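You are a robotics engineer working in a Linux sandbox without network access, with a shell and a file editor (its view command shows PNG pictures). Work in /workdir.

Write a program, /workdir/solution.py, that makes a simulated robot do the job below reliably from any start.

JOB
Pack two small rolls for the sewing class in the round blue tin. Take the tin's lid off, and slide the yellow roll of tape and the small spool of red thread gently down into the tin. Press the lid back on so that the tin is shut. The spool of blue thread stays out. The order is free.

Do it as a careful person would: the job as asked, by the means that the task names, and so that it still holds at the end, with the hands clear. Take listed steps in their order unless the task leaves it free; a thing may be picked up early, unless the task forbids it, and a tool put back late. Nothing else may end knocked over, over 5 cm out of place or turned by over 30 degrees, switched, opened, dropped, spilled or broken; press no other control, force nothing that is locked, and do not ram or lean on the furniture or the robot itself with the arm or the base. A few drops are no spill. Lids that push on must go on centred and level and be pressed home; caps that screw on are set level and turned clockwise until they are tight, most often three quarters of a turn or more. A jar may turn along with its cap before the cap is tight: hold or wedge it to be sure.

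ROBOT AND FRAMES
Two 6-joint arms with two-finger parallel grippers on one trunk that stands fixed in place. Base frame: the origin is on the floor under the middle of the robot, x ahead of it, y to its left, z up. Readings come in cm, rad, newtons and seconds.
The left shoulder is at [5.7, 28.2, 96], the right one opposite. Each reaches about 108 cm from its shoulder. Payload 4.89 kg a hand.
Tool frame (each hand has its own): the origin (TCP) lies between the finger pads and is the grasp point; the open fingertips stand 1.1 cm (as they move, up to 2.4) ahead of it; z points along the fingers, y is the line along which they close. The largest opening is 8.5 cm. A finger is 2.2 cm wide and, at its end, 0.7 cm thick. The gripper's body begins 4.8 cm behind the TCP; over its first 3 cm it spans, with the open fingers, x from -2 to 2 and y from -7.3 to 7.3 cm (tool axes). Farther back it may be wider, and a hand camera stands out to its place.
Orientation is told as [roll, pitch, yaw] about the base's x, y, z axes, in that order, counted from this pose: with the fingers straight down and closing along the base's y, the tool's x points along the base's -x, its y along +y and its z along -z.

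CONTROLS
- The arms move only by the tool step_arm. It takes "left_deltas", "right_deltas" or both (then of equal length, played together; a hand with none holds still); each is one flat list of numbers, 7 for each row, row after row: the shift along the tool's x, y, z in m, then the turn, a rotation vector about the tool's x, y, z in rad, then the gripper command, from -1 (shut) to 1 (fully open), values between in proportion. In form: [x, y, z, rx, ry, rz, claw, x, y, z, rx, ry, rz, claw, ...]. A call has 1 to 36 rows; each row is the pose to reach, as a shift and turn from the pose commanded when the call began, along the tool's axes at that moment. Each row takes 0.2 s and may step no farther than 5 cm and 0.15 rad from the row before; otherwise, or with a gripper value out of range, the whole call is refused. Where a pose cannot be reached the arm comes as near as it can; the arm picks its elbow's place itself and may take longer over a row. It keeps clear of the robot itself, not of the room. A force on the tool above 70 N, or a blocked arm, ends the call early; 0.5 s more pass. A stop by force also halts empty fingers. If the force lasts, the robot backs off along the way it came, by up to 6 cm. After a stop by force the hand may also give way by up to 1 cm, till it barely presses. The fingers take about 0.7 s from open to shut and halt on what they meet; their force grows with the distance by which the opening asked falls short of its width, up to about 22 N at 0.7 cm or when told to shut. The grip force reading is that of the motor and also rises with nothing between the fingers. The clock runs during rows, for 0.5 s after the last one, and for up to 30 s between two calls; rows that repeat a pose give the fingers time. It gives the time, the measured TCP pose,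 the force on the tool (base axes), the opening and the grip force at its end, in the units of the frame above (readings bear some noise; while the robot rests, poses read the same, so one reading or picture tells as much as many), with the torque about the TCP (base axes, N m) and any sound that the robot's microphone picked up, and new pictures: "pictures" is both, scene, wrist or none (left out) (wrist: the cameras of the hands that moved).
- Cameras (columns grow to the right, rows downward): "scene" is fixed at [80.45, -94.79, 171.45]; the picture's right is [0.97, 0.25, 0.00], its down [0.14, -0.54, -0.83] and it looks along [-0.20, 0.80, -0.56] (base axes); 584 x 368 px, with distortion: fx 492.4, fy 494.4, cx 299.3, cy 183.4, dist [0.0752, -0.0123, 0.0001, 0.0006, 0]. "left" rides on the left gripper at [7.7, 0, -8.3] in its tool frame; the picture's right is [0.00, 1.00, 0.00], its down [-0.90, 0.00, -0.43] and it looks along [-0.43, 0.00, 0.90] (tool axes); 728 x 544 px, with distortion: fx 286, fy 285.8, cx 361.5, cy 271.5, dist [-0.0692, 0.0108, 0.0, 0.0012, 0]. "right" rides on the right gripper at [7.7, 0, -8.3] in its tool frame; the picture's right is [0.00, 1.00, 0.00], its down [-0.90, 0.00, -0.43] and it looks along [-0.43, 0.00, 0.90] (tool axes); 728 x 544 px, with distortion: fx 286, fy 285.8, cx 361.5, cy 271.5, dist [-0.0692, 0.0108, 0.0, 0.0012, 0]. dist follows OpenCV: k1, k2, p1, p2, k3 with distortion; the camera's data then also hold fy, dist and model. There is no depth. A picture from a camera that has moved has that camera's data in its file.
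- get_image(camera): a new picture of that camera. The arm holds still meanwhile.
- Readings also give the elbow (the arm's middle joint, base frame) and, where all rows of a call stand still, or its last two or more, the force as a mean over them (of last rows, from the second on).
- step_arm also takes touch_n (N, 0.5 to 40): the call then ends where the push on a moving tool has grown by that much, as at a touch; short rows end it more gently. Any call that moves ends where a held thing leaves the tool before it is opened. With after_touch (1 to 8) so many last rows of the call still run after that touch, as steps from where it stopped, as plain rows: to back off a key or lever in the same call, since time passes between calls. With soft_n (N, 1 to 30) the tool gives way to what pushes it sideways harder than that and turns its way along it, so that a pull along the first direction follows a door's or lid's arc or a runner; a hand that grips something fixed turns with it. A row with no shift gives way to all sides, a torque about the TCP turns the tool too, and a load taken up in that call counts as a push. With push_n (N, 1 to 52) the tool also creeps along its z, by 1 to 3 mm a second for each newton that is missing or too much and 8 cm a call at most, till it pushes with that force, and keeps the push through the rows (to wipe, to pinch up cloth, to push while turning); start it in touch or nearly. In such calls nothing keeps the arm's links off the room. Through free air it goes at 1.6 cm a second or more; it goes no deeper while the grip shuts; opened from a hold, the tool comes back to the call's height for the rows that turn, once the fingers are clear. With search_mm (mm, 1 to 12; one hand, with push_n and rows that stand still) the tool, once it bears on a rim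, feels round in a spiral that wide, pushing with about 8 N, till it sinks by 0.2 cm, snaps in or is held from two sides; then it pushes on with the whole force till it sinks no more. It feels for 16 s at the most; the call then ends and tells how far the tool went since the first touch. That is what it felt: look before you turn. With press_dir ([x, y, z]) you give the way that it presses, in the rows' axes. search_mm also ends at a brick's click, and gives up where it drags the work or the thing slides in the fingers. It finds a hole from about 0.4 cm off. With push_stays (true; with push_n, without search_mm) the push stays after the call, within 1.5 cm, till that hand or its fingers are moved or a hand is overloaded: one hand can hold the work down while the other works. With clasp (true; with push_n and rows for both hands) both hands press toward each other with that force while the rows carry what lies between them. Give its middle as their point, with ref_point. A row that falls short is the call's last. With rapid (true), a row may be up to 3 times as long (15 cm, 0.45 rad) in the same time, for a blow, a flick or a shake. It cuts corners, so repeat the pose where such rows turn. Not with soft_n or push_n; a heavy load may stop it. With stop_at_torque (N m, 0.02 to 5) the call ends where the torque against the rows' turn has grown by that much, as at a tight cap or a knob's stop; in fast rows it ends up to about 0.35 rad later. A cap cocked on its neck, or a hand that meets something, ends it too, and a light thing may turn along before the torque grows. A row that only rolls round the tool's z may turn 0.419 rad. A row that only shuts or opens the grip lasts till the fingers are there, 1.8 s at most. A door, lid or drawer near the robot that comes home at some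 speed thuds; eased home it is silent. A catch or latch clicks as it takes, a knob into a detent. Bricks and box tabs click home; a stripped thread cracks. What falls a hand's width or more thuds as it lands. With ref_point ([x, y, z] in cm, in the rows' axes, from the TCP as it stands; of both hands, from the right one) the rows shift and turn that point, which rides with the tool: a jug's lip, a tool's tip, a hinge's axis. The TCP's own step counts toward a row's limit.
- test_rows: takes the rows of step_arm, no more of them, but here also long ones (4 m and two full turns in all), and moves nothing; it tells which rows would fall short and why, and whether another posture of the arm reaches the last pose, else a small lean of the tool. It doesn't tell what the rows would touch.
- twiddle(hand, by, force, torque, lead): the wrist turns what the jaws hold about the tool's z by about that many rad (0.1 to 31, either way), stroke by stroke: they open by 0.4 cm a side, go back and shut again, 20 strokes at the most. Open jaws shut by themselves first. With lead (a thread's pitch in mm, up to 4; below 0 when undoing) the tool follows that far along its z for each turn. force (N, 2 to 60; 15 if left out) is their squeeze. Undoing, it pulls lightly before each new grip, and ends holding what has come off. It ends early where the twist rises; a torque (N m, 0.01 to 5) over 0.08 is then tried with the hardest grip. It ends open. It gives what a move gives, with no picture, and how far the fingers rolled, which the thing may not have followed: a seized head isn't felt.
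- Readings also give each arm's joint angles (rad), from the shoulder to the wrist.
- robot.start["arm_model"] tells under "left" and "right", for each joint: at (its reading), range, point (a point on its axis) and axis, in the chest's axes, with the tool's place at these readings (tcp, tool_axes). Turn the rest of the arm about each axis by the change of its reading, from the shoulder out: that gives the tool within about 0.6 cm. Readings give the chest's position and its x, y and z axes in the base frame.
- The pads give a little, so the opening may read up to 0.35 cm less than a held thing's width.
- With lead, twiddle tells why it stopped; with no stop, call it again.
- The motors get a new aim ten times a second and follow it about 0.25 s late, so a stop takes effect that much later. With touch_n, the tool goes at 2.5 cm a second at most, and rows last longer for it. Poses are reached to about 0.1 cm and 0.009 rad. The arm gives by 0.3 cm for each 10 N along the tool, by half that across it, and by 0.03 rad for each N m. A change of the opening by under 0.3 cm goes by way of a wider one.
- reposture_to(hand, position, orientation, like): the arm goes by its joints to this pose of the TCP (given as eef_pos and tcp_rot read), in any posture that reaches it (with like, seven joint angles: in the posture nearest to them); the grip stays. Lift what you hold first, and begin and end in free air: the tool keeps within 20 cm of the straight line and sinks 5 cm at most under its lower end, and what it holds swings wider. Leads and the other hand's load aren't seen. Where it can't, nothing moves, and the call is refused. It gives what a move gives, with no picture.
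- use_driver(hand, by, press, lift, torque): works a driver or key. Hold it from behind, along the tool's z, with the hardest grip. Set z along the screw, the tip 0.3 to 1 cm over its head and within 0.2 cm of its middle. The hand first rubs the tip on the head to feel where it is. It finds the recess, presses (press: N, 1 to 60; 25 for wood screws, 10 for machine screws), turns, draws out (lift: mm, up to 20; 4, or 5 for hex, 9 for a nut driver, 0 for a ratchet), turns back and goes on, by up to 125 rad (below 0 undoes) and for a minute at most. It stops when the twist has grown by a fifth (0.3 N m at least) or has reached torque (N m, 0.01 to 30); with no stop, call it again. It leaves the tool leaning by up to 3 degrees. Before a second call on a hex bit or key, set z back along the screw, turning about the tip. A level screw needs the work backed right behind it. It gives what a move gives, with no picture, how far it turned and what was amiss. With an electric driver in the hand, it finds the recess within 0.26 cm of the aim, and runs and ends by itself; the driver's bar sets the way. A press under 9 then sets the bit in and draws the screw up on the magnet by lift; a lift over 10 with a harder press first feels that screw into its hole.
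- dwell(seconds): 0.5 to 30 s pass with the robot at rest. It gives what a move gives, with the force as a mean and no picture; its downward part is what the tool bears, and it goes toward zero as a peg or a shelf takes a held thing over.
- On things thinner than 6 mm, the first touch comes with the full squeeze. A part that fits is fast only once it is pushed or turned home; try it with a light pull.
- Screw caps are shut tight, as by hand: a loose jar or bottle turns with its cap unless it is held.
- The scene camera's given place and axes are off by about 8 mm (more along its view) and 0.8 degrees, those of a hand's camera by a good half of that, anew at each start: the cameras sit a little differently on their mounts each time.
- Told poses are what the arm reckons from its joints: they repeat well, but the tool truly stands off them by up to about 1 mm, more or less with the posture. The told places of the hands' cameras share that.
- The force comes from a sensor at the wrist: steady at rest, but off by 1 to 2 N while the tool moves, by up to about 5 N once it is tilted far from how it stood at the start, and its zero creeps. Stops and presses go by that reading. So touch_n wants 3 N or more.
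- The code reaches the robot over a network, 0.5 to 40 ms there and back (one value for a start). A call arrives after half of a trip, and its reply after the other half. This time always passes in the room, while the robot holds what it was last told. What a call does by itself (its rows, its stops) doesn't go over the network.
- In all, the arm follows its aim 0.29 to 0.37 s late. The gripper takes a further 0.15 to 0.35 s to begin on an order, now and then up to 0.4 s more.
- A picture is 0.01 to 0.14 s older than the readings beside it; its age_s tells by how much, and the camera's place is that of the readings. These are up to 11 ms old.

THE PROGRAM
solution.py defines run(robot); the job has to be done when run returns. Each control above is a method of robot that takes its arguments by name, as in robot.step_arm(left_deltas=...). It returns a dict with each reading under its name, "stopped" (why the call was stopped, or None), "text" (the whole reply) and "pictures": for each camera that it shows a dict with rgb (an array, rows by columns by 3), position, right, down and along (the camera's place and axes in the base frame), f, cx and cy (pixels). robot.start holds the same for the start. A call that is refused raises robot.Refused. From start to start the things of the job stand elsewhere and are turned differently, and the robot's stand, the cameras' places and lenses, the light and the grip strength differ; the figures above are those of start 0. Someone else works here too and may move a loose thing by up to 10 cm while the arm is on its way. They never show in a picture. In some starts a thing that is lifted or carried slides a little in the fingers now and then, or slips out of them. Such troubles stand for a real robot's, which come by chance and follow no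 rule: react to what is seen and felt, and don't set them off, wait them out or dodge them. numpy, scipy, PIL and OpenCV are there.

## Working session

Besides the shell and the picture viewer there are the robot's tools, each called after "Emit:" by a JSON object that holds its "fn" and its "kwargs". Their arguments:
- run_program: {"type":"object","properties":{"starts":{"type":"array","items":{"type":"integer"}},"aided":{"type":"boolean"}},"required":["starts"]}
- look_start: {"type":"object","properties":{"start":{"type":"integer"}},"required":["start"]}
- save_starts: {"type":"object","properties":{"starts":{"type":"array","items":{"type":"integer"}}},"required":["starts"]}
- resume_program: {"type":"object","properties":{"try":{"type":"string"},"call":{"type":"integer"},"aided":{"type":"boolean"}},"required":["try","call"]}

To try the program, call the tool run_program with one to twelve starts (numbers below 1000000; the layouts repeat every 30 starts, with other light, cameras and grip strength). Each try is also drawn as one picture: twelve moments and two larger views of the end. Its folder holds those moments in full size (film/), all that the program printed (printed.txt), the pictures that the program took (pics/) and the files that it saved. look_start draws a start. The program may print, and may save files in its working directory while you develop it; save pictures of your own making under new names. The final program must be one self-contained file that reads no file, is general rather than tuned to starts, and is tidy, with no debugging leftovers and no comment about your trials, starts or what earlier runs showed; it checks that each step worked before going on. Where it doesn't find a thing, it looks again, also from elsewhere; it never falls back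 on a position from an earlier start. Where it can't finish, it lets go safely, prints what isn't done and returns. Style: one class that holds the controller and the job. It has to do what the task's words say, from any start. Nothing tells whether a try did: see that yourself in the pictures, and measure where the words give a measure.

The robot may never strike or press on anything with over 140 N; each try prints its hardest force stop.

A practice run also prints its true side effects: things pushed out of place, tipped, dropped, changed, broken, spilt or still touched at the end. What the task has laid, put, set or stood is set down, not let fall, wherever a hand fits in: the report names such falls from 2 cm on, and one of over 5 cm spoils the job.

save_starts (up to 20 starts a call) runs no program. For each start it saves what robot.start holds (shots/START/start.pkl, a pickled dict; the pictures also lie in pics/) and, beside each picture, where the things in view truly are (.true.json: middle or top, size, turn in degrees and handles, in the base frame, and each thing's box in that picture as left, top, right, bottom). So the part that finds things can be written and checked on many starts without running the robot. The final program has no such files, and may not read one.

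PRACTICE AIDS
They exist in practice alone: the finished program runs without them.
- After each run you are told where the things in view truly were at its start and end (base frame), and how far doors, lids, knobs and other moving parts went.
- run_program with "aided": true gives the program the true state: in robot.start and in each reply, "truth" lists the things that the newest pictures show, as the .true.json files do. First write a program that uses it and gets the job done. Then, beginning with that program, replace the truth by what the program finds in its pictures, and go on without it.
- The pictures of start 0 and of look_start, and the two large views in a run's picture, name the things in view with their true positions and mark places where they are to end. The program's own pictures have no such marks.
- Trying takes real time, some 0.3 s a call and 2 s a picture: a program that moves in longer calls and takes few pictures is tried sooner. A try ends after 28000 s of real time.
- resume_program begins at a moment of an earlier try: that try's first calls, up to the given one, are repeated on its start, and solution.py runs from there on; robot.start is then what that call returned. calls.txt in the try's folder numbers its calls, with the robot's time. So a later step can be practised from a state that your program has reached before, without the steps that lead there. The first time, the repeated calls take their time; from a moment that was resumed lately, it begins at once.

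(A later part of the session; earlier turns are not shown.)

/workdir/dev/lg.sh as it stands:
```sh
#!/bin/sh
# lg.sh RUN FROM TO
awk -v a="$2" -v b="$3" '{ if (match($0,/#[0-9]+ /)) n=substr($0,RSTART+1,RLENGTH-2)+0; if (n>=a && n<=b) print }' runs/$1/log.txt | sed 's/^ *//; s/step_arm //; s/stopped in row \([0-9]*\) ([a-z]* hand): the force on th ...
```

```bash
cd /workdir && dev/lg.sh 011_start43 60 120 | cut -c1-260
```

```text
#60 r 14 t 90.6 [72.47, -2.31, 93.07] [ 0. 0.01 -0.26] F [0.3, -0.5, -0.2] w 1.84 TOUCH 
TRUE yellow tape [73.6, 2.1, 91.7] 0
#61 pic right 
refit(yellow tape) -> [74.24 2.11 92.14] tilt 9.3 sup 0.44 rest False ERR [0.64 0.01 0.44] truetilt 0
release()
#62 r 2 t 92.0 [72.46, -2.3, 93.07] [-0.01 0.01 -0.26] F [0.0, -0.5, -0.1] w 3.25 
TRUE yellow tape [73.6, 2.1, 91.6] 0
#63 r 9 t 94.5 [72.49, -2.3, 102.8] [-0.01 0.01 -0.26] F [0.0, -0.5, -0.1] w 3.25 
set_down() -> True
lower_into_tin() -> True
locate(yellow tape)
#64 r 10 t 97.1 [75.07, 2.73, 106.38] [ 0. -0.07 0.57] F [0.0, -0.8, -0.1] w 8.47 
#65 pic right 
spot(yellow tape) -> [73.66 2.14 91.42] tilt 0.0 sup 0.96 rest True ERR [ 0.06 0.04 -0.18] truetilt 0
locate(yellow tape) -> [73.66 2.14 91.42] tilt 0.0 sup 0.96 rest True ERR [ 0.06 0.04 -0.18] truetilt 0
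pack(red spool)
locate(red spool)
#66 r 15 t 100.9 [59.04, -34.1, 116.04] [ 0. -0.4 0.7] F [0.1, -0.2, 0.0] w 8.47 
#67 l 8 t 103.1 [75.95, 29.68, 103.44] [-0. -0.3 -0.17] F [-0.5, -0.1, -0.4] w 8.51 
#68 pic left 
spot(red spool) -> [77.52 29.37 92.12] tilt 0.0 sup 0.96 rest True ERR [-0.08 0.07 -0.18] truetilt 0
locate(red spool) -> [77.52 29.37 92.12] tilt 0.0 sup 0.96 rest True ERR [-0.08 0.07 -0.18] truetilt 0
pick(red spool)
plan_grasp(red spool) -> [77.52 29.37 93.51] z [ 0. 0. -1.] y [0. 1. 0.] cost 0.65
#69 l 6 t 105.2 [77.42, 29.41, 99.04] [ 0.01 -0. -0.01] F [-0.6, -0.6, -0.2] w 5.43 
#70 pic left 
refit(red spool) -> [77.47 29.34 92.13] tilt 0.0 sup 0.98 rest True ERR [-0.13 0.04 -0.17] truetilt 0
#71 l 13 t 108.4 [77.53, 29.3, 93.56] [-0. 0. 0.] F [-0.5, -0.3, 0.0] w 5.43 
#72 pic left 
refit(red spool) -> [77.47 29.29 92.2 ] tilt 0.1 sup 0.94 rest True ERR [-0.13 -0.01 -0.1 ] truetilt 0
#73 l 2 t 110.1 [77.53, 29.3, 93.55] [-0. 0. 0.] F [0.0, -0.2, 2.3] w 2.79 
#74 l 5 t 111.7 [77.49, 29.33, 95.87] [-0. 0. 0.] F [-0.1, -0.5, -0.6] w 2.79 
TRUE red spool [77.6, 29.3, 94.6] 0
#75 pic left 
pick(red spool) -> True
lower_into_tin()
#76 pic right 
track_tin(right) -> 0.22
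tin ERR [ 0.09 -0.07 -0.16]
carry(None, 11.00)
#77 l 16 t 115.7 [73.72, 2.13, 104.86] [-0. 0. -0.26] F [0.7, 1.7, -0.4] w 2.72 
TRUE tin [71.2, -8.5, 94.2] 0
TRUE lid [74.1, -28.0, 91.7] 0
TRUE yellow tape [71.9, -6.1, 91.6] 0
TRUE red spool [73.8, 2.1, 100.5] 0
carry() -> True
#78 pic left 
find_rim() -> True
tin ERR [ 0.02 -0.05 -0.16]
spot(yellow tape) -> [71.86 -6.07 91.39] tilt 0.0 sup 0.67 rest True ERR [-0.04 0.03 -0.21] truetilt 0
carry(None, 11.00)
#79 l 5 t 118.0 [71.91, -6.04, 104.87] [-0. 0. -0.26] F [0.9, 2.8, -0.7] w 2.72 cpu 0.6
TRUE tin [69.0, -16.6, 94.2] 0
TRUE lid [74.9, -35.5, 91.7] 0
TRUE yellow tape [69.7, -14.2, 91.6] 0
TRUE red spool [72.0, -6.1, 100.6] 0
carry() -> True
#80 pic left 
find_rim() -> True
tin ERR [ 0.02 -0.03 -0.16]
spot(yellow tape) -> [ 69.68 -14.12 91.39] tilt 0.0 sup 0.63 rest True ERR [-0.02 0.08 -0.21] truetilt 0
carry(None, 11.00)
#81 l 5 t 120.3 [69.72, -14.12, 104.84] [-0.01 -0. -0.26] F [0.7, 2.1, -0.2] w 2.72 cpu 0.6
TRUE tin [66.2, -24.5, 94.2] 0
TRUE lid [76.4, -41.4, 91.7] 0
TRUE yellow tape [67.0, -22.1, 91.6] 0
TRUE red spool [69.8, -14.1, 100.5] 0
carry() -> True
#82 pic left 
find_rim() -> True
tin ERR [ 0.02 0.03 -0.16]
spot(yellow tape) -> [ 66.99 -21.98 91.39] tilt 0.0 sup 0.68 rest True ERR [-0.01 0.12 -0.21] truetilt 0
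lower_into_tin() -> False
lay_on_table()
free_place(red spool) -> [64. 13. 89.79]
carry([64. 13. 89.79], 3)
#83 l 15 t 124.5 [64.11, 12.96, 96.6] [-0.01 -0. -0.26] F [0.4, -1.5, 5.6] w 2.72 cpu 0.6
TRUE red spool [64.2, 12.9, 92.3] 1
carry() -> True
#84 pic left 
set_down(89.79)
#85 l 6 t 125.5 [64.05, 13.04, 96.62] [-0.01 0. -0.26] F [0.5, -1.2, 2.8] w 2.72 TOUCHh 
TRUE red spool [64.2, 13.0, 92.3] 0
#86 pic left 
#87 l 6 t 126.5 [64.03, 13.06, 96.62] [-0.01 0. -0.26] F [0.4, 0.1, 2.8] w 2.72 TOUCHh 
TRUE red spool [64.1, 13.0, 92.3] 0
#88 pic left 
#89 l 6 t 127.6 [64.03, 13.05, 96.62] [-0.01 0. -0.26] F [0.7, -0.2, 2.7] w 2.72 TOUCHh 
#90 pic left 
#91 l 6 t 128.6 [64.03, 13.04, 96.62] [-0.01 0. -0.26] F [0.2, -0.4, 2.9] w 2.72 TOUCHh 
#92 pic left 
#93 l 3 t 129.8 [64.06, 12.91, 99.55] [-0.01 0. -0.26] F [0.1, -0.4, -0.9] w 2.72 
TRUE red spool [64.2, 12.8, 95.3] 0
set_down() -> False
#94 pic scene 
#95 pic left 
#96 pic right 
spot(blue spool) -> [69.94 30.11 92.12] tilt 0.0 sup 0.94 rest True ERR [-0.06 0.11 -0.18] truetilt 0
free_place(red spool) -> [64. 13. 89.79]
carry([64. 13. 89.79], 3)
#97 l 4 t 132.7 [64.07, 12.96, 96.61] [-0.01 -0.01 -0.26] F [0.2, -0.9, 2.6] w 2.72 cpu 1.4
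TRUE red spool [64.2, 12.9, 92.3] 0
carry() -> True
#98 pic left 
set_down(89.79)
#99 l 6 t 133.7 [64.08, 12.95, 96.6] [-0.01 -0.01 -0.26] F [0.0, -0.3, 0.5] w 2.72 TOUCHh 
#100 pic left 
#101 l 6 t 134.7 [64.07, 12.95, 96.61] [-0.01 -0.01 -0.26] F [0.0, -0.2, 0.8] w 2.72 TOUCHh 
#102 pic left 
#103 l 6 t 135.7 [64.12, 12.96, 96.6] [-0.01 -0.01 -0.26] F [0.0, -0.3, 0.7] w 2.72 TOUCHh 
#104 pic left 
#105 l 6 t 136.7 [64.11, 12.96, 96.61] [-0.01 -0.01 -0.26] F [-0.2, -0.4, 0.7] w 2.72 TOUCHh 
#106 pic left 
#107 l 3 t 137.9 [64.08, 12.97, 99.65] [-0.01 -0.01 -0.26] F [-0.2, -0.3, -0.7] w 0.04 
release()
#108 l 2 t 139.8 [64.08, 12.98, 99.65] [-0. -0. -0.26] F [-0.1, -0.4, -0.5] w 4.24 
#109 l 4 t 141.2 [64.06, 12.96, 103.09] [-0. -0. -0.26] F [0.1, -0.6, -0.4] w 4.24 
#110 dwell r 0 t 142.7 [59.09, -34.15, 116.0] [ 0. -0.4 0.7] F [0.5, -0.2, 0.3] w 8.47 
#111 pic left 
#112 pic scene 
spot(red spool) -> [64.05 12.99 92.09] tilt 0.0 sup 0.99 rest True ERR [-0.15 0.09 -0.21] truetilt 0
set_down() -> False
locate(red spool)
#113 l 5 t 144.6 [62.81, 13.65, 103.51] [ 0. -0.29 -0.47] F [0.4, -0.7, -0.1] w 8.47 
#114 pic left 
spot(red spool) -> [64.12 12.96 92.11] tilt 0.0 sup 0.96 rest True ERR [-0.08 0.06 -0.19] truetilt 0
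locate(red spool) -> [64.12 12.96 92.11] tilt 0.0 sup 0.96 rest True ERR [-0.08 0.06 -0.19] truetilt 0
pick(red spool)
plan_grasp(red spool) -> [63.82 13.04 94.18] z [ 0.14 -0.04 -0.99] y [0.26 0.97 0. ] cost 4.42
#115 l 5 t 147.0 [63.03, 13.27, 99.61] [ 0. -0.15 -0.26] F [0.1, -0.4, -0.6] w 3.59 cpu 0.8
#116 pic left 
refit(red spool) -> [64.06 12.95 92.14] tilt 0.0 sup 0.97 rest True ERR [-0.14 0.05 -0.16] truetilt 0
#117 l 13 t 150.2 [63.75, 13.01, 94.12] [-0.01 -0.15 -0.26] F [-0.2, -0.2, -0.2] w 3.59 
#118 pic left 
refit(red spool) -> [64.07 12.93 92.22] tilt 0.1 sup 0.92 rest True ERR [-0.13 0.03 -0.08] truetilt 0
#119 l 2 t 151.9 [63.75, 13.01, 94.13] [-0.01 -0.15 -0.26] F [0.2, -0.5, -0.2] w 2.72 
#120 l 5 t 153.5 [63.73, 13.02, 96.54] [-0.01 -0.15 -0.26] F [0.2, -0.4, -0.4] w 2.72 
TRUE red spool [64.2, 12.9, 94.7] 0
```

```bash
cd /workdir && sed -n 420,800p dev/main.py
```

```text
                    goal = self.plan_put(load, grasp.rotation, place, turn_cost=0)
                    put_costs[key] = min(goal.cost, 5) if goal else 6
                grasp.cost += put_costs[key]
                best = min(best, grasp, key=lambda option: option.cost)
        return best if best.cost < np.inf else None

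    def plan_put(self, load, rotation, place=None, turn_cost=0.8):
        """Choose the tool pose that sets a load on a place (None: its place in the tin)."""
        level = self.levelled(load, rotation)
        points = self.hand_points(load.width + 1.4)
        if place is None and load.name != SPOOL and abs((level @ load.axis)[2]) < 0.99:
            return None
        best = Record(cost=np.inf)
        for angle in sorted(np.arange(-12, 12) * np.pi / 12, key=abs):
            turned = self.turn(UP * angle) @ level
            target = self.place_in_tin(load.name) if place is None else place
            if place is None and load.name == TAPE:
                # The tape and the hand beside it share the room in the tin.
                aside = turned @ (load.centre + [0, 0, 5]) * FLAT
                target = target + self.unit(aside) * min(0.5 * norm(aside), 2.4)
            position = self.put_position(load, turned, target)
            hover = HOVER[load.name] if place is None else 5
            cost = turn_cost * abs(angle) + self.strain(load.hand, position + UP * hover, turned)
            if cost < best.cost and not (place is None and load.name == LID):
                cost += self.crowding(points @ turned.T + position, load.name)
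            if cost < best.cost:
                best = Record(position=position, rotation=turned, cost=cost)
        return best if best.cost < np.inf else None

    def levelled(self, load, rotation):
        """The nearest turn of the tool in which the load is level, as far as the hand may tilt."""
        axis = rotation @ load.axis
        goal = self.unit(axis * FLAT) if load.name == SPOOL and abs(axis[2]) < 0.7 else UP * np.copysign(1, axis[2])
        swing = self.unit(np.cross(axis, goal)) * np.arccos(np.clip(axis @ goal, -1, 1))
        for share in np.linspace(1, 0, 21):
            turned = self.turn(swing * share) @ rotation
            if -turned[2, 2] > np.cos(MAX_TILT):
                break
        return turned

    def put_position(self, load, rotation, place):
        pose = Record(centre=rotation @ load.centre, axis=rotation @ load.axis)
        return place - pose.centre * FLAT - UP * self.bottom(load.name, pose)

    def place_in_tin(self, name):
        """Where a thing's foot belongs: the lid on the rim, the tape on the floor, the spool in the tape's hole."""
        middle = self.poses[TAPE if name == SPOOL and TAPE in self.packed else TIN].centre
        height = SHAPES[SHUT_TIN].height - SHAPES[LID].height if name == LID else TIN_FLOOR
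        return middle * FLAT + UP * (self.table + height)

    def free_place(self, name):
        """A place on the bare table, near the thing and in easy reach, with room all round."""
        cells, radius = self.bare.cells, SHAPES[name].radius
        start = (self.load_pose() if self.load else self.poses[name]).centre
        room = self.bare.room - radius
        cost = norm((cells - start) * FLAT, axis=2) + 8 * np.maximum(4 - room, 0)
        cost[room < 0] = np.inf
        for other, pose in self.poses.items():
            if other != name:
                gap = norm((cells - pose.centre) * FLAT, axis=2) - radius - SHAPES[other].radius
                cost += 8 * np.maximum((5 if name == LID else 9) - gap, 0)
                cost[gap < 2] = np.inf
                if name == LID and other in SPOOLS and other not in self.packed:
                    cost += 40 * ((cells - start) @ ((pose.centre - start) * FLAT) > 0)
        hands = [self.hands[name]] if name in self.hands else SIDE
        reach = np.min([norm((cells - self.arms[hand].base) * FLAT, axis=2) / self.arms[hand].length
                        for hand in hands], axis=0)
        cost += 200 * np.maximum(reach - 0.97, 0)
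        if cost.min() == np.inf:
            raise RuntimeError(f"there is no room on the table for the {name}")
        return cells.reshape(-1, 3)[cost.argmin()]

    def crowding(self, points, name):
        """The cost of these points' nearness to the things other than the named one."""
        room = min(self.distances(other, pose, points).min() for other, pose in self.obstacles(but=name))
        return np.inf if room < 0.2 else 3 * max(0.8 - room, 0) + 0.3 * max(2.5 - room, 0)

    def nearer_hand(self, point):
        return min(SIDE, key=lambda hand: norm(point - self.arms[hand].base))

    def hand_for(self, name):
        """A thing keeps its hand unless it lies well on the other side of the tin."""
        aside = self.poses[name].centre[1] - self.poses[TIN].centre[1]
        if name not in self.hands or aside * SIDE[self.hands[name]] < -10:
            self.hands[name] = "left" if aside > 0 else "right"
        return self.hands[name]

    # ------------------------------------------------------------------ finding things

    def find_shut_tin(self):
        """Find the tin roughly, and the table's height from the tin's known size."""
        views = [self.as_view(camera, picture) for camera, picture in self.robot.start["pictures"].items()]
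        for yaw in (0.0, 0.6, -0.6, None):
            found = []
            for view in views:
                origin, axes = self.camera(view)
                for blob in self.blobs(view, SHUT_TIN)[:6]:
                    guess = origin + blob.ray @ axes * SHAPES[SHUT_TIN].radius / blob.size
                    pose = self.fit(SHUT_TIN, [blob], guess, UP, height_slack=50)
                    if pose.support > 0.4 and self.in_reach(pose.centre):
                        found.append(pose)
            if found:
                tin = self.most_agreed(found, 10)
                self.set_shut_tin(tin.centre, self.bottom(SHUT_TIN, tin))
                return
            if yaw is not None:
                for hand, side in SIDE.items():
                    self.follow(hand, [(self.tool(hand)[0], self.attitude(-side * yaw, 0.5))])
                views = [self.picture(camera) for camera in self.mounts]
        raise RuntimeError("the tin is nowhere to be seen")

    def set_shut_tin(self, middle, table):
        self.table = table
        self.poses[TIN] = Record(centre=middle * FLAT + UP * (table + SHAPES[TIN].height / 2), axis=UP)
        self.poses[LID] = Record(centre=self.place_in_tin(LID) + UP * SHAPES[LID].height / 2, axis=UP)

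    def circle_tin(self, hand):
        """See the shut tin from several sides, until the views agree."""
        for _ in range(4):
            blobs = []
            for distance, turn, pitch in ((17, 0, 0.5), (12, -1.2, 0.25), (7, 0, 0), (12, 1.2, 0.25)):
                view = self.look(hand, self.poses[LID].centre, distance, turn * SIDE[hand], pitch)
                fits = [self.fit(SHUT_TIN, [blob], self.poses[TIN].centre, UP, height_slack=5)
                        for blob in self.blobs(view, SHUT_TIN)[:3]]
                tin = max(fits, key=lambda pose: pose.support, default=None)
                if not tin or tin.support < 0.3:
                    break
                blobs += tin.blobs
                self.set_shut_tin(tin.centre, self.bottom(SHUT_TIN, tin))
            else:
                if self.calibrate(hand, blobs, height_slack=5):
                    return blobs
        raise RuntimeError(f"the {hand} camera's views of the tin do not agree")

    def calibrate(self, hand, blobs, height_slack):
        """Learn from views of the shut tin where it is and how the camera sits on its mount."""
        guess = self.poses[TIN].centre * FLAT + UP * (self.table + SHAPES[SHUT_TIN].height / 2)

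        def misses(x):
            return [self.gaps(SHUT_TIN, blob, guess + x[6:], UP, self.camera(blob.view, x[:6])) for blob in blobs]

        slack = np.array([0.4] * 3 + [0.007] * 3 + [100, 100, height_slack])
        x = least_squares(lambda x: np.r_[self.soften(np.concatenate(misses(x)) / 0.05), x / slack],
                          np.zeros(9), method="lm", x_scale="jac").x
        if max(np.median(np.abs(miss)) for miss in misses(x)) > 0.07 or norm(x[:3]) > 2.5:
            return False
        self.mounts[hand] = x[:6]
        self.set_shut_tin(guess + x[6:], self.table + x[8])
        return True

    def survey(self, hand, aside=30):
        """A wide view of this hand's side of the table."""
        position = self.poses[TIN].centre + [-14, SIDE[hand] * aside, 25]
        self.opening[hand] = FULL_OPENING
        self.travel(hand, position, self.attitude(0, 0.35))
        return self.picture(hand)

    def map_table(self, views):
        """Map, in cells of 1 cm, how far each point of the table is from anything but bare white top."""
        x, y = np.meshgrid(np.arange(30.0, 110), np.arange(-100.0, 100), indexing="ij")
        cells = np.dstack([x, y, np.full(x.shape, self.table)])
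        bare = np.zeros(x.shape, bool)
        for view in views:
            colour = self.sample(view.hsv, self.project(view, cells))
            bare |= (colour[..., 1] < 0.16) & (colour[..., 2] > 0.68)
        self.bare = Record(cells=cells, room=distance_transform_edt(np.pad(bare, 1))[1:-1, 1:-1])

    def search(self, name):
        """Look for a thing all over the table, from one place after another."""
        if self.spot(name, [self.picture(camera) for camera in self.mounts]):
            return True
        for aside in (30, 55, 5):
            for hand in sorted(SIDE, key=lambda hand: hand != self.hands.get(name)):
                self.rest(OTHER[hand])
                if self.spot(name, [self.survey(hand, aside), self.picture("scene")]):
                    return True
        for hand, turn in (("left", 0), ("left", -1.4), ("right", 0), ("right", 1.4)):
            if self.spot(name, [self.look(hand, self.poses[TIN].centre, 18, turn)]):
                return True
        return False

    def locate(self, name):
        """Measure a thing's pose from close by; from several sides unless it is clearly seen to rest level."""
        seen = []
        for turn in (0, 1, -1, 0.3, 2, -2, -0.4, 0.7):
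            pose = self.inspect(name, turn) or (not seen and self.search(name) and self.inspect(name, turn))
            if not pose:
                continue
            if pose.resting and pose.support > (0.85 if name == SPOOL else 0.7):
                return pose
            seen = seen[-2:] + [pose]
            if len(seen) > 1:
                pose = self.explain(name, [other.blobs[0] for other in sorted(seen, key=lambda other: -other.support)])
                if pose.support > 0.8 * np.mean([other.support for other in seen]):
                    self.poses[name] = pose
                    return pose
        raise RuntimeError(f"the {name} cannot be found")

    def inspect(self, name, turn):
        pose = self.poses[name]
        distance = self.top(name, pose) - pose.centre[2] + {LID: 11, TAPE: 12, SPOOL: 9}[name]
        view = self.look(self.hand_for(name), pose.centre, distance, turn, 0.3 if name == SPOOL else 0)
        return self.spot(name, [view], pose.centre, 20)

    def look(self, hand, target, distance, turn=0.0, pitch=0.0):
        """Point the open hand at a target, leaning outward as far as the reach demands, and take a picture."""
        self.rest(OTHER[hand])
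        outward = self.unit((target - self.arms[hand].base) * FLAT)
        upright = self.attitude(np.arctan2(outward[1], outward[0]) + turn, pitch)
        for lean in np.arange(0, MAX_TILT, 0.07):
            rotation = self.turn(np.cross(outward, UP) * lean) @ upright
            position = target - rotation @ [2, 0, distance]
            while position[2] < self.safe_height(self.hand_points(FULL_OPENING), position, rotation, 2.5):
                position = position - rotation[:, 2]
            if self.posture(hand, position, rotation)[0] < MAX_STRETCH - 0.015:
                break
        self.opening[hand] = FULL_OPENING
        self.travel(hand, position, rotation)
        return self.picture(hand)

    def find_open_tin(self, hand):
        """Measure the open tin by its rim, and tie to that what the resting hand sees of its wall."""
        for distance, turn in ((16, 0), (22, 0.7), (22, -0.7), (16, 0)):
            self.rest(OTHER[hand])
            self.track_tin(OTHER[hand], least=1.0)
            before = self.poses[TIN].centre
            view = self.look(hand, before, distance, turn)
            if self.find_rim(view) and norm(self.poses[TIN].centre - before) < 3:
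                wall = self.tin_wall(OTHER[hand])
                if wall is not None and norm(self.poses[TIN].centre - wall) < 0.8:
                    self.wall_bias = (self.poses[TIN].centre - wall) * FLAT
                return view
        raise RuntimeError("the open tin cannot be found")

    def tin_wall(self, hand):
        """The tin's centre by the foot of its wall, which stays in view under a hand or the lid."""
        view, tin = self.picture(hand), self.poses[TIN]
        fits = [self.fit(TIN, [blob], tin.centre, UP, height_slack=0.001) for blob in self.blobs(view, TIN)[:6]]
        fits = [pose for pose in fits if pose.support > 0.2 and norm(pose.centre - tin.centre) < 14]
        return max(fits, key=lambda pose: pose.support).centre if fits else None

    def track_tin(self, hand, least=0.1):
        """Follow the tin if it has been moved. Tells by how much."""
        wall = self.tin_wall(hand)
        moved = np.zeros(3) if wall is None else (wall + self.wall_bias - self.poses[TIN].centre) * FLAT
        if norm(moved) > least:
            self.move_tin(moved)
        return norm(moved)

    def move_tin(self, moved):
        for name in (TIN, *self.packed):
            self.poses[name].centre = self.poses[name].centre + moved

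    def find_rim(self, view):
        """Find the open tin as the circle of edges near where it was."""
        ring = self.ring(UP, OUTLINE) * SHAPES[RIM].radius
        expected = self.poses[TIN].centre * FLAT + UP * (self.table + SHAPES[TIN].height)
        smooth = cv2.GaussianBlur(view.image, (0, 0), 1.5)
        slopes = np.dstack([cv2.Sobel(smooth, -1, *order, scale=0.125) for order in ((1, 0), (0, 1))])

        def outline(centres):
            pixels = self.project(view, centres[..., None, :] + ring)
            along = self.unit(np.roll(pixels, -1, -2) - np.roll(pixels, 1, -2))
            return pixels, along[..., ::-1] * [-1, 1]

        for span in (1.5, 12):
            steps = np.arange(-span, span + 0.1, 0.3)
            centres = expected + np.array([[x, y, 0] for x in steps for y in steps])
            pixels, normals = outline(centres)
            slope = self.sample(slopes, pixels)
            edges = norm(slope[..., :3] * normals[..., :1] + slope[..., 3:] * normals[..., 1:], axis=-1)
            centre = centres[np.sqrt(np.minimum(edges, 0.1)).sum(1).argmax()]
            for reach in (5, 3):
                planes, found = self.edge_planes(view, *outline(centre), reach)
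                rim = self.fit(RIM, [Record(view=view, outline=planes[found])], centre * FLAT + expected * UP, UP)
                centre = rim.centre
            if rim.support > 0.46:
                self.move_tin((centre - expected) * FLAT)
                return True
        return False

    def spot(self, name, views, near=None, within=np.inf):
        """Recognise a thing in these views, and remember and give its pose."""
        shape, found = SHAPES[name], []
        for view in views:
            origin, axes = self.camera(view)
            for blob in self.blobs(view, name):
                ray = blob.ray @ axes
                distance = (self.table + 3 - origin[2]) / min(ray[2], -0.05)
                guess = origin + ray * distance
                size = blob.size * distance / np.hypot(shape.radius, shape.height / 2)
                nearby = near is None or norm((guess - near) * FLAT) < within + shape.radius + 2
                if 0.3 < size < 2.2 and nearby and self.in_reach(guess):
                    pose = self.explain(name, [blob])
                    nearby = near is None or norm((pose.centre - near) * FLAT) < within
                    if nearby and self.is_credible(name, pose):
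                        found.append(pose)
        if not found:
            return None
        self.poses[name] = self.most_agreed(found, 5)
        return self.poses[name]

    def explain(self, name, blobs):
        """The pose that explains these blobs: resting on the table or the tin if it can be, else tilted."""
        shape, fits = SHAPES[name], []
        origin, axes = self.camera(blobs[0].view)
        ray = blobs[0].ray @ axes
        stances = [(UP, shape.height / 2)]
        if name in (TAPE, SPOOL):
            stances += [(axis, shape.radius) for axis in self.ring(UP, 8)[:4]]
        for level in (self.table, self.place_in_tin(name)[2]):
            for axis, height in stances:
                guess = origin + ray * (level + height - origin[2]) / ray[2]
                if self.is_over_tin(guess) == (level > self.table):
                    fits.append(self.fit(name, blobs, guess, axis))
        best = max((pose for pose in fits if pose.resting), default=Record(support=0),
                   key=lambda pose: pose.support + 0.03 * pose.axis[2])
        if best.support > 0.88 * np.mean([len(blob.outline) for blob in blobs]) / OUTLINE:
            return best
        tilted = self.fit_tilted(name, blobs, origin + ray * (self.table + 4 - origin[2]) / ray[2])
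        if not -1.5 < self.bottom(name, tilted) - self.table < (4 if name in SPOOLS else 9.5):
            tilted.support = 0
        return best if best.support > 0.87 * tilted.support else tilted

    def refit(self, name, view, pose, loose):
        """A thing's pose in a view, close to the pose expected; a loose thing may also have sunk or tilted."""
        slack = dict(height_slack=0.4, tilt_slack=0.08, side_slack=0.4) if loose else {}
        fits = [self.fit(name, [blob], pose.centre, pose.axis, **slack) for blob in self.blobs(view, name)[:8]]
        fits = [fit for fit in fits if norm(fit.centre - pose.centre) < 3.5
                and fit.support > 0.7 * self.least_support(name)]
        return max(fits, key=lambda fit: fit.support, default=None)

    def is_credible(self, name, pose):
        """A sighting must be clear, all the more so on edge or among the clutter, and must not be the tin's foot."""
        least = self.least_support(name) if pose.axis[2] > 0.5 else 0.6
        if self.is_over_tin(pose.centre):
            return pose.support > least and (name != LID or pose.centre[2] > self.table + 5)
        to_bare = norm((self.bare.cells[self.bare.room > 2] - pose.centre) * FLAT, axis=1).min()
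        return pose.support > (least if to_bare < SHAPES[name].radius + 3.5 else 0.8)

    def in_reach(self, point):
        return any(norm(point - arm.base) < 1.25 * arm.length for arm in self.arms.values())

    @staticmethod
    def least_support(name):
        return 0.6 if name in SPOOLS else 0.3

    @staticmethod
    def most_agreed(poses, radius):
        """Of the poses that most views agree on, the best seen."""
        def backing(pose):
            votes = {}
            for other in poses:
                if norm(other.centre - pose.centre) < radius:
                    view = id(other.blobs[0].view)
                    votes[view] = max(votes.get(view, 0), (other.support + 0.15 * other.resting) ** 3)
            own = pose.support + 0.12 * pose.resting + 0.3 * (pose.blobs[0].view.camera != "scene")
            return sum(votes.values()) + 0.5 * own
        return max(poses, key=backing)

    # ------------------------------------------------------------------ fitting cylinders to outlines

    def fit(self, name, blobs, centre, axis, height_slack=0.06, tilt_slack=0.002, side_slack=100.0):
        """Fit a thing to the planes that graze it. Its support is the share of a whole outline that agrees."""
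        cameras = [self.camera(blob.view) for blob in blobs]
        noise = [0.03 + 1.2 * norm(centre - origin) / blob.view.matrix[0, 0]
                 for blob, (origin, _) in zip(blobs, cameras)]
        swings = self.ring(axis, 4)[:2]
        yaw_slack = 1.0 if abs(axis[2]) < 0.1 else tilt_slack
        slack = np.array([side_slack, side_slack, height_slack, yaw_slack, tilt_slack])

        def misses(x):
            pose = centre + x[:3], self.unit(axis + x[3:] @ swings)
            return np.concatenate([self.gaps(name, blob, *pose, camera) / scale
                                   for blob, camera, scale in zip(blobs, cameras, noise)])

        x = np.zeros(5)
        for loss in (self.soften, np.arctan):
            x = least_squares(lambda x: np.concatenate([loss(misses(x)), x / slack]), x, method="lm",
                              x_scale=[1, 1, 1, 0.2, 0.2], ftol=1e-4, max_nfev=200).x
        fitted = self.unit(axis + x[3:] @ swings)
```

```bash
cd /workdir && sed -n 800,1153p dev/main.py
```

```text
        fitted = self.unit(axis + x[3:] @ swings)
        return Record(centre=centre + x[:3], axis=fitted * np.copysign(1, fitted[2]), blobs=blobs,
                      support=np.exp(-misses(x) ** 2 / 2).sum() / OUTLINE / len(blobs),
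                      resting=tilt_slack < 0.01 and abs(x[2]) < 0.5)

    def fit_tilted(self, name, blobs, centre):
        axes = [UP, *self.unit(self.ring(UP, 4) + UP), *self.unit(self.ring(UP, 8)[:4] + 0.15 * UP)]
        fits = [self.fit(name, blobs, centre, axis, height_slack=3, tilt_slack=1) for axis in axes]
        return max(fits, key=lambda pose: pose.support)

    def gaps(self, name, blob, centre, axis, camera):
        """How far a thing in this pose stands out beyond each of the planes that graze a blob."""
        origin, axes = camera
        if name in SPOOLS:
            return self.thread_gaps(blob.outline @ axes, origin - centre, axis)
        normals = blob.outline @ axes
        along = normals @ axis
        across = np.sqrt(np.maximum(1 - along ** 2, 1e-12))
        radius = SHAPES[name].radius
        if name == SHUT_TIN:
            radius = np.where(along > 0, radius, SHAPES[TIN].radius)
        return normals @ (centre - origin) + radius * across + SHAPES[name].height / 2 * np.abs(along)

    @staticmethod
    def thread_gaps(rays, eye, axis):
        """How far rays from the eye pass outside a spool's thread, of which the white ends leave only the side in view."""
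        along = rays @ axis
        across = np.sqrt(np.maximum(1 - along ** 2, 1e-6))
        heading = (rays - along[:, None] * axis) / across[:, None]
        aside = np.abs(heading @ np.cross(axis, eye))
        chord = np.sqrt(np.maximum(THREAD.radius ** 2 - aside ** 2, 0.1))
        beyond = np.abs(across * (eye @ axis) - along * (heading @ eye + chord)) - across * THREAD.height / 2
        return np.maximum(aside - THREAD.radius, beyond / np.hypot(1, along * np.minimum(aside, THREAD.radius) / chord))

    @staticmethod
    def soften(misses):
        return misses / (1 + misses ** 2) ** 0.25

    # ------------------------------------------------------------------ pictures

    def picture(self, camera):
        reply = self.robot.get_image(camera=camera)
        self.listen(reply)
        return self.as_view(camera, reply["pictures"][camera])

    @staticmethod
    def as_view(camera, picture):
        """A picture balanced so that the table is white, with its camera's data."""
        image = cv2.GaussianBlur(np.asarray(picture["rgb"], np.float32), (0, 0), 0.8)
        pixels = image[::3, ::3].reshape(-1, 3)
        paleness = pixels.min(1)
        low, high = np.percentile(paleness, [88, 98])
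        image /= np.maximum(np.median(pixels[(paleness >= low) & (paleness <= high)], 0), 1)
        matrix = [[picture["f"], 0, picture["cx"]], [0, picture.get("fy", picture["f"]), picture["cy"]], [0, 0, 1]]
        return Record(camera=camera, image=image, hsv=cv2.cvtColor(image, cv2.COLOR_RGB2HSV),
                      origin=np.array(picture["position"], float),
                      axes=np.array([picture["right"], picture["down"], picture["along"]], float),
                      matrix=np.array(matrix, float), dist=np.array(picture.get("dist", np.zeros(5)), float))

    def camera(self, view, mount=None):
        """A camera's place and axes, corrected for how it sits on its mount."""
        mount = self.mounts[view.camera] if mount is None else mount
        return view.origin + mount[:3] @ view.axes, self.turn(mount[3:]) @ view.axes

    def blobs(self, view, name):
        """The patches of a thing's colour, largest first."""
        hue, spread, saturation, chromas = COLOURS[SHAPES[name].colour]
        h, s, v = cv2.split(view.hsv)
        coloured = (np.abs((h - hue + 180) % 360 - 180) < spread) & (s > saturation)
        contours, blobs = [], []
        for chroma in chromas:
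            mask = cv2.morphologyEx(np.uint8(coloured & (s * v > chroma)), cv2.MORPH_OPEN, np.ones((3, 3)))
            contours += cv2.findContours(mask, cv2.RETR_LIST, cv2.CHAIN_APPROX_NONE)[0]
        for contour in contours:
            area = cv2.contourArea(cv2.convexHull(contour))
            is_hole = cv2.contourArea(contour, oriented=True) > 0
            if is_hole or area < (15 if name in SPOOLS else 250):
                continue
            line = contour[:, 0].astype(float)
            outline = self.outline_rays(view, line) if name in SPOOLS else self.outline_planes(view, line, area, name)
            if name == TIN:
                outline = outline[outline @ view.axes @ UP < -0.1]
            if len(outline) >= 12:
                rays = self.unit(self.rays(view, line))
                ray = self.unit(rays.max(0) + rays.min(0))
                blobs.append(Record(view=view, outline=outline, area=area, ray=ray, size=norm(rays - ray, axis=1).max()))
        return sorted(blobs, key=lambda blob: -blob.area)

    def outline_rays(self, view, line):
        """Rays through points evenly round a patch."""
        picks = np.linspace(0, len(line), OUTLINE, endpoint=False).astype(int)
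        pixels, along = (gaussian_filter1d(line, sigma, axis=0, order=order, mode="wrap")[picks]
                         for sigma, order in ((0.7, 0), (2, 1)))
        normals = self.unit(along[:, ::-1] * [-1, 1])
        edge, found = self.onto_edge(view, pixels, normals, 1.5)
        return self.unit(self.rays(view, edge))[found]

    def outline_planes(self, view, line, area, name):
        """Planes that graze a round patch. A corner is where something hides it, unless it is seen edge on."""
        normals = self.ring(UP, OUTLINE)[:, :2]
        line = gaussian_filter1d(line, 2, axis=0, mode="wrap")
        pixels = line[(line @ normals.T).argmax(0)] + 0.5 * normals
        planes, valid = self.edge_planes(view, pixels, normals, 2.5)
        widths = np.ptp(line @ normals.T, axis=0)
        if name != TAPE or widths.max() < 2.2 * widths.min():
            strides = [norm(pixels - np.roll(pixels, step, 0), axis=1) for step in (-2, 2)]
            valid &= np.minimum(*strides) > 0.04 * np.sqrt(area / np.pi)
        return planes[valid]

    def edge_planes(self, view, pixels, normals, reach):
        edge, found = self.onto_edge(view, pixels, normals, reach)
        along = normals[:, ::-1] * [-1, 1]
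        return self.unit(np.cross(self.rays(view, edge + along), self.rays(view, edge - along))), found

    def onto_edge(self, view, pixels, normals, reach):
        """Move points along their normals onto the sharpest edge within reach, and tell which have found one."""
        along = normals[:, ::-1] * [-1, 1]
        steps = np.arange(-reach - 1, reach + 1.01, 0.25)
        lines = pixels[:, None] + steps[:, None] * normals[:, None]
        profiles = sum(self.sample(view.image, lines + side * along[:, None], "nearest") for side in (-1.5, 0, 1.5))
        slopes = 4 * norm(gaussian_filter1d(profiles, 2, axis=1, order=1, mode="nearest"), axis=2)[:, 4:-4]
        inside = ((pixels > 2) & (pixels < np.array(view.image.shape[1::-1]) - 3)).all(1)
        sharp = slopes.max(1) > 0.06 * norm(profiles.mean(1), axis=1)
        return pixels + steps[4:-4][slopes.argmax(1), None] * normals, inside & sharp

    @staticmethod
    def sample(image, pixels, outside="constant"):
        return np.stack([map_coordinates(image[..., k], [pixels[..., 1], pixels[..., 0]], order=1, mode=outside)
                         for k in range(image.shape[2])], -1)

    @staticmethod
    def rays(view, pixels):
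        stop = (cv2.TERM_CRITERIA_COUNT + cv2.TERM_CRITERIA_EPS, 30, 1e-6)
        points = cv2.undistortPointsIter(pixels.reshape(-1, 1, 2), view.matrix, view.dist, None, None, stop)
        return np.c_[points[:, 0], np.ones(len(points))]

    def project(self, view, points):
        origin, axes = self.camera(view)
        local = (points - origin) @ axes.T
        x, y = (local[..., k] / np.maximum(local[..., 2], 0.1) for k in (0, 1))
        k1, k2, p1, p2, k3 = view.dist
        square = np.minimum(x * x + y * y, 4)
        radial = 1 + square * (k1 + square * (k2 + square * k3))
        x, y = (x * radial + 2 * p1 * x * y + p2 * (square + 2 * x * x),
                y * radial + 2 * p2 * x * y + p1 * (square + 2 * y * y))
        return np.stack([x, y], -1) * view.matrix.diagonal()[:2] + view.matrix[:2, 2]

    # ------------------------------------------------------------------ moving

    def tool(self, hand):
        rotation = Rotation.from_euler("xyz", self.state[f"{hand}_tcp_rot"]).as_matrix() @ FINGERS_DOWN
        return np.array(self.state[f"{hand}_eef_pos"], float), rotation

    def note(self, reply):
        self.state = reply
        self.listen(reply)

    def listen(self, reply):
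        """The lid snaps as it goes home and pops as it comes off."""
        heard = str(reply.get("heard"))
        if "snap" in heard or "pop" in heard:
            self.snapped = heard.rfind("snap") > heard.rfind("pop")

    def follow(self, hand, poses, step=4.0, **options):
        """Move the tool straight from pose to pose. Tells whether it arrived without a stop."""
        self.resting_hands.discard(hand)
        path = [self.tool(hand)]
        for position, rotation in poses:
            start, frame = path[-1]
            swing = Rotation.from_matrix(frame.T @ rotation).as_rotvec()
            count = int(np.ceil(max(norm(position - start) / step, norm(swing) / 0.12) - 1e-6))
            path += [(start + (position - start) * k / count, frame @ self.turn(swing * k / count))
                     for k in range(1, count + 1)]
        path = path[1:] + path[-1:]
        claw = np.clip(2 * self.opening[hand] / FULL_OPENING - 1, -1, 1)
        for first in range(0, len(path), MAX_ROWS):
            part = path[first:first + MAX_ROWS]
            start, frame = self.tool(hand)
            rows = [[*(position - start) @ frame / 100, *Rotation.from_matrix(frame.T @ rotation).as_rotvec(), claw]
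                    for position, rotation in part]
            self.note(self.robot.step_arm(**{f"{hand}_deltas": np.ravel(rows).tolist()}, **options))
            position, rotation = self.tool(hand)
            if self.state["stopped"] or norm(position - part[-1][0]) > 0.8 or norm(rotation - part[-1][1]) > 0.04:
                return False
        return True

    def shift(self, hand, by, step=2.0, **options):
        position, rotation = self.tool(hand)
        return self.follow(hand, [(position + by, rotation)], step, **options)

    def grip(self, hand, opening):
        self.opening[hand] = opening
        row = [0.0] * 6 + [float(np.clip(2 * opening / FULL_OPENING - 1, -1, 1))]
        self.note(self.robot.step_arm(**{f"{hand}_deltas": row * 2}))

    def travel(self, hand, position, rotation):
        """Go to a pose, no higher than it takes to pass over the things on the way."""
        start, frame = self.tool(hand)
        frames = [frame, rotation]
        if abs(self.posture(hand, start, frame)[1] - self.posture(hand, position, rotation)[1]) > 2.2:
            outward = (start + position) / 2 - self.arms[hand].base
            frames.insert(1, self.attitude(np.arctan2(outward[1], outward[0]), 0.2))
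        frames = Rotation.from_matrix(frames)
        swing = (frames[:-1].inv() * frames[1:]).magnitude().sum()
        shares = np.linspace(0, 1, int(max(norm((position - start) * FLAT) / 2.9, swing / 0.115)) + 2)
        rotations = Slerp(np.linspace(0, 1, len(frames)), frames)(shares).as_matrix()
        positions = start + shares[:, None] * (position - start)
        loaded = self.load and self.load.hand == hand
        points = self.hand_points(self.load.width if loaded else FULL_OPENING)
        if loaded:
            points = np.vstack([points, self.surface(self.load.name, self.load)])
        else:
            points = np.vstack([points, self.hand_points(3.0)])
        heights = np.array([self.safe_height(points, *pose, 2.7) for pose in zip(positions, rotations)])
        heights = maximum_filter1d(heights, 3)
        if not loaded:
            heights = np.maximum(heights, positions[:, 2])
        heights = np.r_[start[2], heights, position[2]]
        arch = np.minimum(np.maximum.accumulate(heights), np.maximum.accumulate(heights[::-1])[::-1])
        positions[:, 2] = arch[1:-1]
        return self.follow(hand, [*zip(positions, rotations), (position, rotation)], step=3.0 if loaded else 4.0)

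    def safe_height(self, points, position, rotation, margin):
        """The least height of the tool at which these points of it stay over the table and the things."""
        points = points @ rotation.T + position * FLAT
        height = self.table - points[:, 2].min()
        for name, pose in self.obstacles():
            spread = SHAPES[name].radius + SHAPES[name].height / 2 * norm(pose.axis * FLAT)
            over = norm((points - pose.centre) * FLAT, axis=1) < spread + 1.5
            if over.any():
                height = max(height, self.top(name, pose) - points[over, 2].min())
        return height + margin

    def obstacles(self, but=None):
        for name, pose in self.poses.items():
            if name != but:
                yield name, pose
                if name == LID:
                    rise = (SHAPES[LID].height + SHAPES[KNOB].height) / 2
                    yield KNOB, Record(centre=pose.centre + pose.axis * rise, axis=pose.axis)

    def rest(self, hand):
        """Take an empty hand out of the other's way, to where its camera sees the tin from the side."""
        if hand not in self.resting_hands:
            self.opening[hand] = FULL_OPENING
            position = self.poses[TIN].centre + [-14, SIDE[hand] * 34, 22]
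            self.travel(hand, position, self.attitude(-SIDE[hand] * 0.7, 0.4))
            self.resting_hands.add(hand)

    # ------------------------------------------------------------------ geometry

    def arm_geometry(self, hand):
        model = self.robot.start["arm_model"][hand]
        points, axes = np.array(model["point"]), np.array(model["axis"])
        wrist = points[5] + axes[5] * ((points[6] - points[5]) @ axes[5])
        length = sum(norm(np.cross(points[b] - points[a], axes[1])) for a, b in ((1, 3), (3, 4)))
        return Record(base=points[0] + self.robot.start["chest position"], length=length,
                      offset=(wrist - points[0]) @ axes[1], link=norm(wrist - points[5]),
                      tool=norm(model["tcp"] - wrist))

    def posture(self, hand, position, rotation):
        """The share of its length that the arm needs for a pose, and the roll of its last joint."""
        arm = self.arms[hand]
        wrist = position - arm.tool * rotation[:, 2] - arm.base
        heading = np.arctan2(wrist[1], wrist[0]) - np.arcsin(np.clip(arm.offset / norm(wrist[:2]), -1, 1))
        sideways = np.array([-np.sin(heading), np.cos(heading), 0])
        link = self.unit(np.cross(rotation[:, 2], sideways))
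        stretch = norm(wrist - arm.link * link - arm.offset * sideways) / arm.length
        return stretch, np.arctan2(link @ rotation[:, 1], -link @ rotation[:, 0])

    def strain(self, hand, position, rotation):
        stretch, roll = self.posture(hand, position, rotation)
        if stretch > MAX_STRETCH or abs(roll) > MAX_ROLL:
            return np.inf
        return 40 * max(stretch - 0.965, 0) + 0.25 * roll ** 2

    @staticmethod
    def fingertip(opening):
        """How far the fingertips stand ahead of the TCP; they swing on links."""
        return np.sqrt(5.715 ** 2 - (opening / 2 - 0.55) ** 2) - 3.26

    def hand_points(self, opening):
        """Points over the fingers, their links, the gripper's body and its camera, in the tool's frame."""
        tip, half = self.fingertip(opening), opening / 2
        link, knuckle = 5.3 + 2 * opening / FULL_OPENING, 6.3 + opening / FULL_OPENING
        slices = [(tip, 1.1, half, half + 0.7), (tip - 1.2, 1.1, half, half + 0.8), (tip - 2.4, 1.1, half, half + 1.2),
                  (tip - 3.6, 1.4, half, half + 1.8), (tip - 4.8, 1.9, half, half + 3.0),
                  (-4.8, 2.0, 0, link), (-6.3, 2.0, 0, knuckle), (-7.8, 3.8, 0, knuckle), (-10, 3.8, 0, 4.5)]
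        points = [[x, side * y, z] for z, depth, inner, outer in slices for side in (-1, 1)
                  for x in np.linspace(-depth, depth, 2 * int(depth + 0.5) + 1)
                  for y in np.linspace(inner, outer, int(outer - inner) + 2)]
        camera = [[x, y, z] for x in (4.5, 5.5, 6.5, 7.5, 8.5, 9.7) for y in (-2.3, -1, 0, 1, 2.3) for z in (-7.2, -10)]
        return np.array(points + camera)

    @staticmethod
    def as_load(name, hand, pose, tool, width):
        position, rotation = tool
        return Record(name=name, hand=hand, width=width,
                      centre=(pose.centre - position) @ rotation, axis=pose.axis @ rotation)

    def load_pose(self):
        position, rotation = self.tool(self.load.hand)
        axis = rotation @ self.load.axis
        return Record(centre=position + rotation @ self.load.centre, axis=axis * np.copysign(1, axis[2]))

    def surface(self, name, pose):
        shape = SHAPES[name]
        return np.vstack([pose.centre + end * shape.height * pose.axis + share * shape.radius * self.ring(pose.axis, 24)
                          for end in (-0.5, 0.5) for share in (0.3, 0.65, 1)])

    @staticmethod
    def distances(name, pose, points):
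        """The distances of points from a thing, below zero inside it."""
        shape = SHAPES[name]
        along = (points - pose.centre) @ pose.axis
        radial = norm(points - pose.centre - along[:, None] * pose.axis, axis=1)
        side = np.maximum(radial - shape.radius, shape.bore - radial if shape.bore else -np.inf)
        end = np.abs(along) - shape.height / 2
        return np.hypot(np.maximum(side, 0), np.maximum(end, 0)) + np.minimum(np.maximum(side, end), 0)

    def gap(self, one, other):
        apart = norm((self.poses[one].centre - self.poses[other].centre) * FLAT)
        return apart - SHAPES[one].radius - SHAPES[other].radius

    @staticmethod
    def top(name, pose):
        shape = SHAPES[name]
        return pose.centre[2] + shape.height / 2 * abs(pose.axis[2]) + shape.radius * norm(pose.axis * FLAT)

    def bottom(self, name, pose):
        return 2 * pose.centre[2] - self.top(name, pose)

    def ring(self, axis, count):
        """Unit vectors evenly round an axis, the first of them level."""
        first = self.unit(np.cross(UP, axis)) if norm(axis * FLAT) > 0.05 else self.unit(np.cross([0, 1, 0], axis))
        angles = np.arange(count)[:, None] * 2 * np.pi / count
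        return np.cos(angles) * first + np.sin(angles) * np.cross(axis, first)

    @staticmethod
    def attitude(yaw, pitch):
        """The tool's rotation with its fingers swung forward from straight down, then turned about the vertical."""
        return Rotation.from_euler("yz", [-pitch, yaw]).as_matrix() @ FINGERS_DOWN

    @staticmethod
    def turn(vector):
        return Rotation.from_rotvec(vector).as_matrix()

    @staticmethod
    def unit(vectors):
        return vectors / np.maximum(norm(vectors, axis=-1, keepdims=True), 1e-12)


def run(robot):
    TinPacker(robot).run()
```

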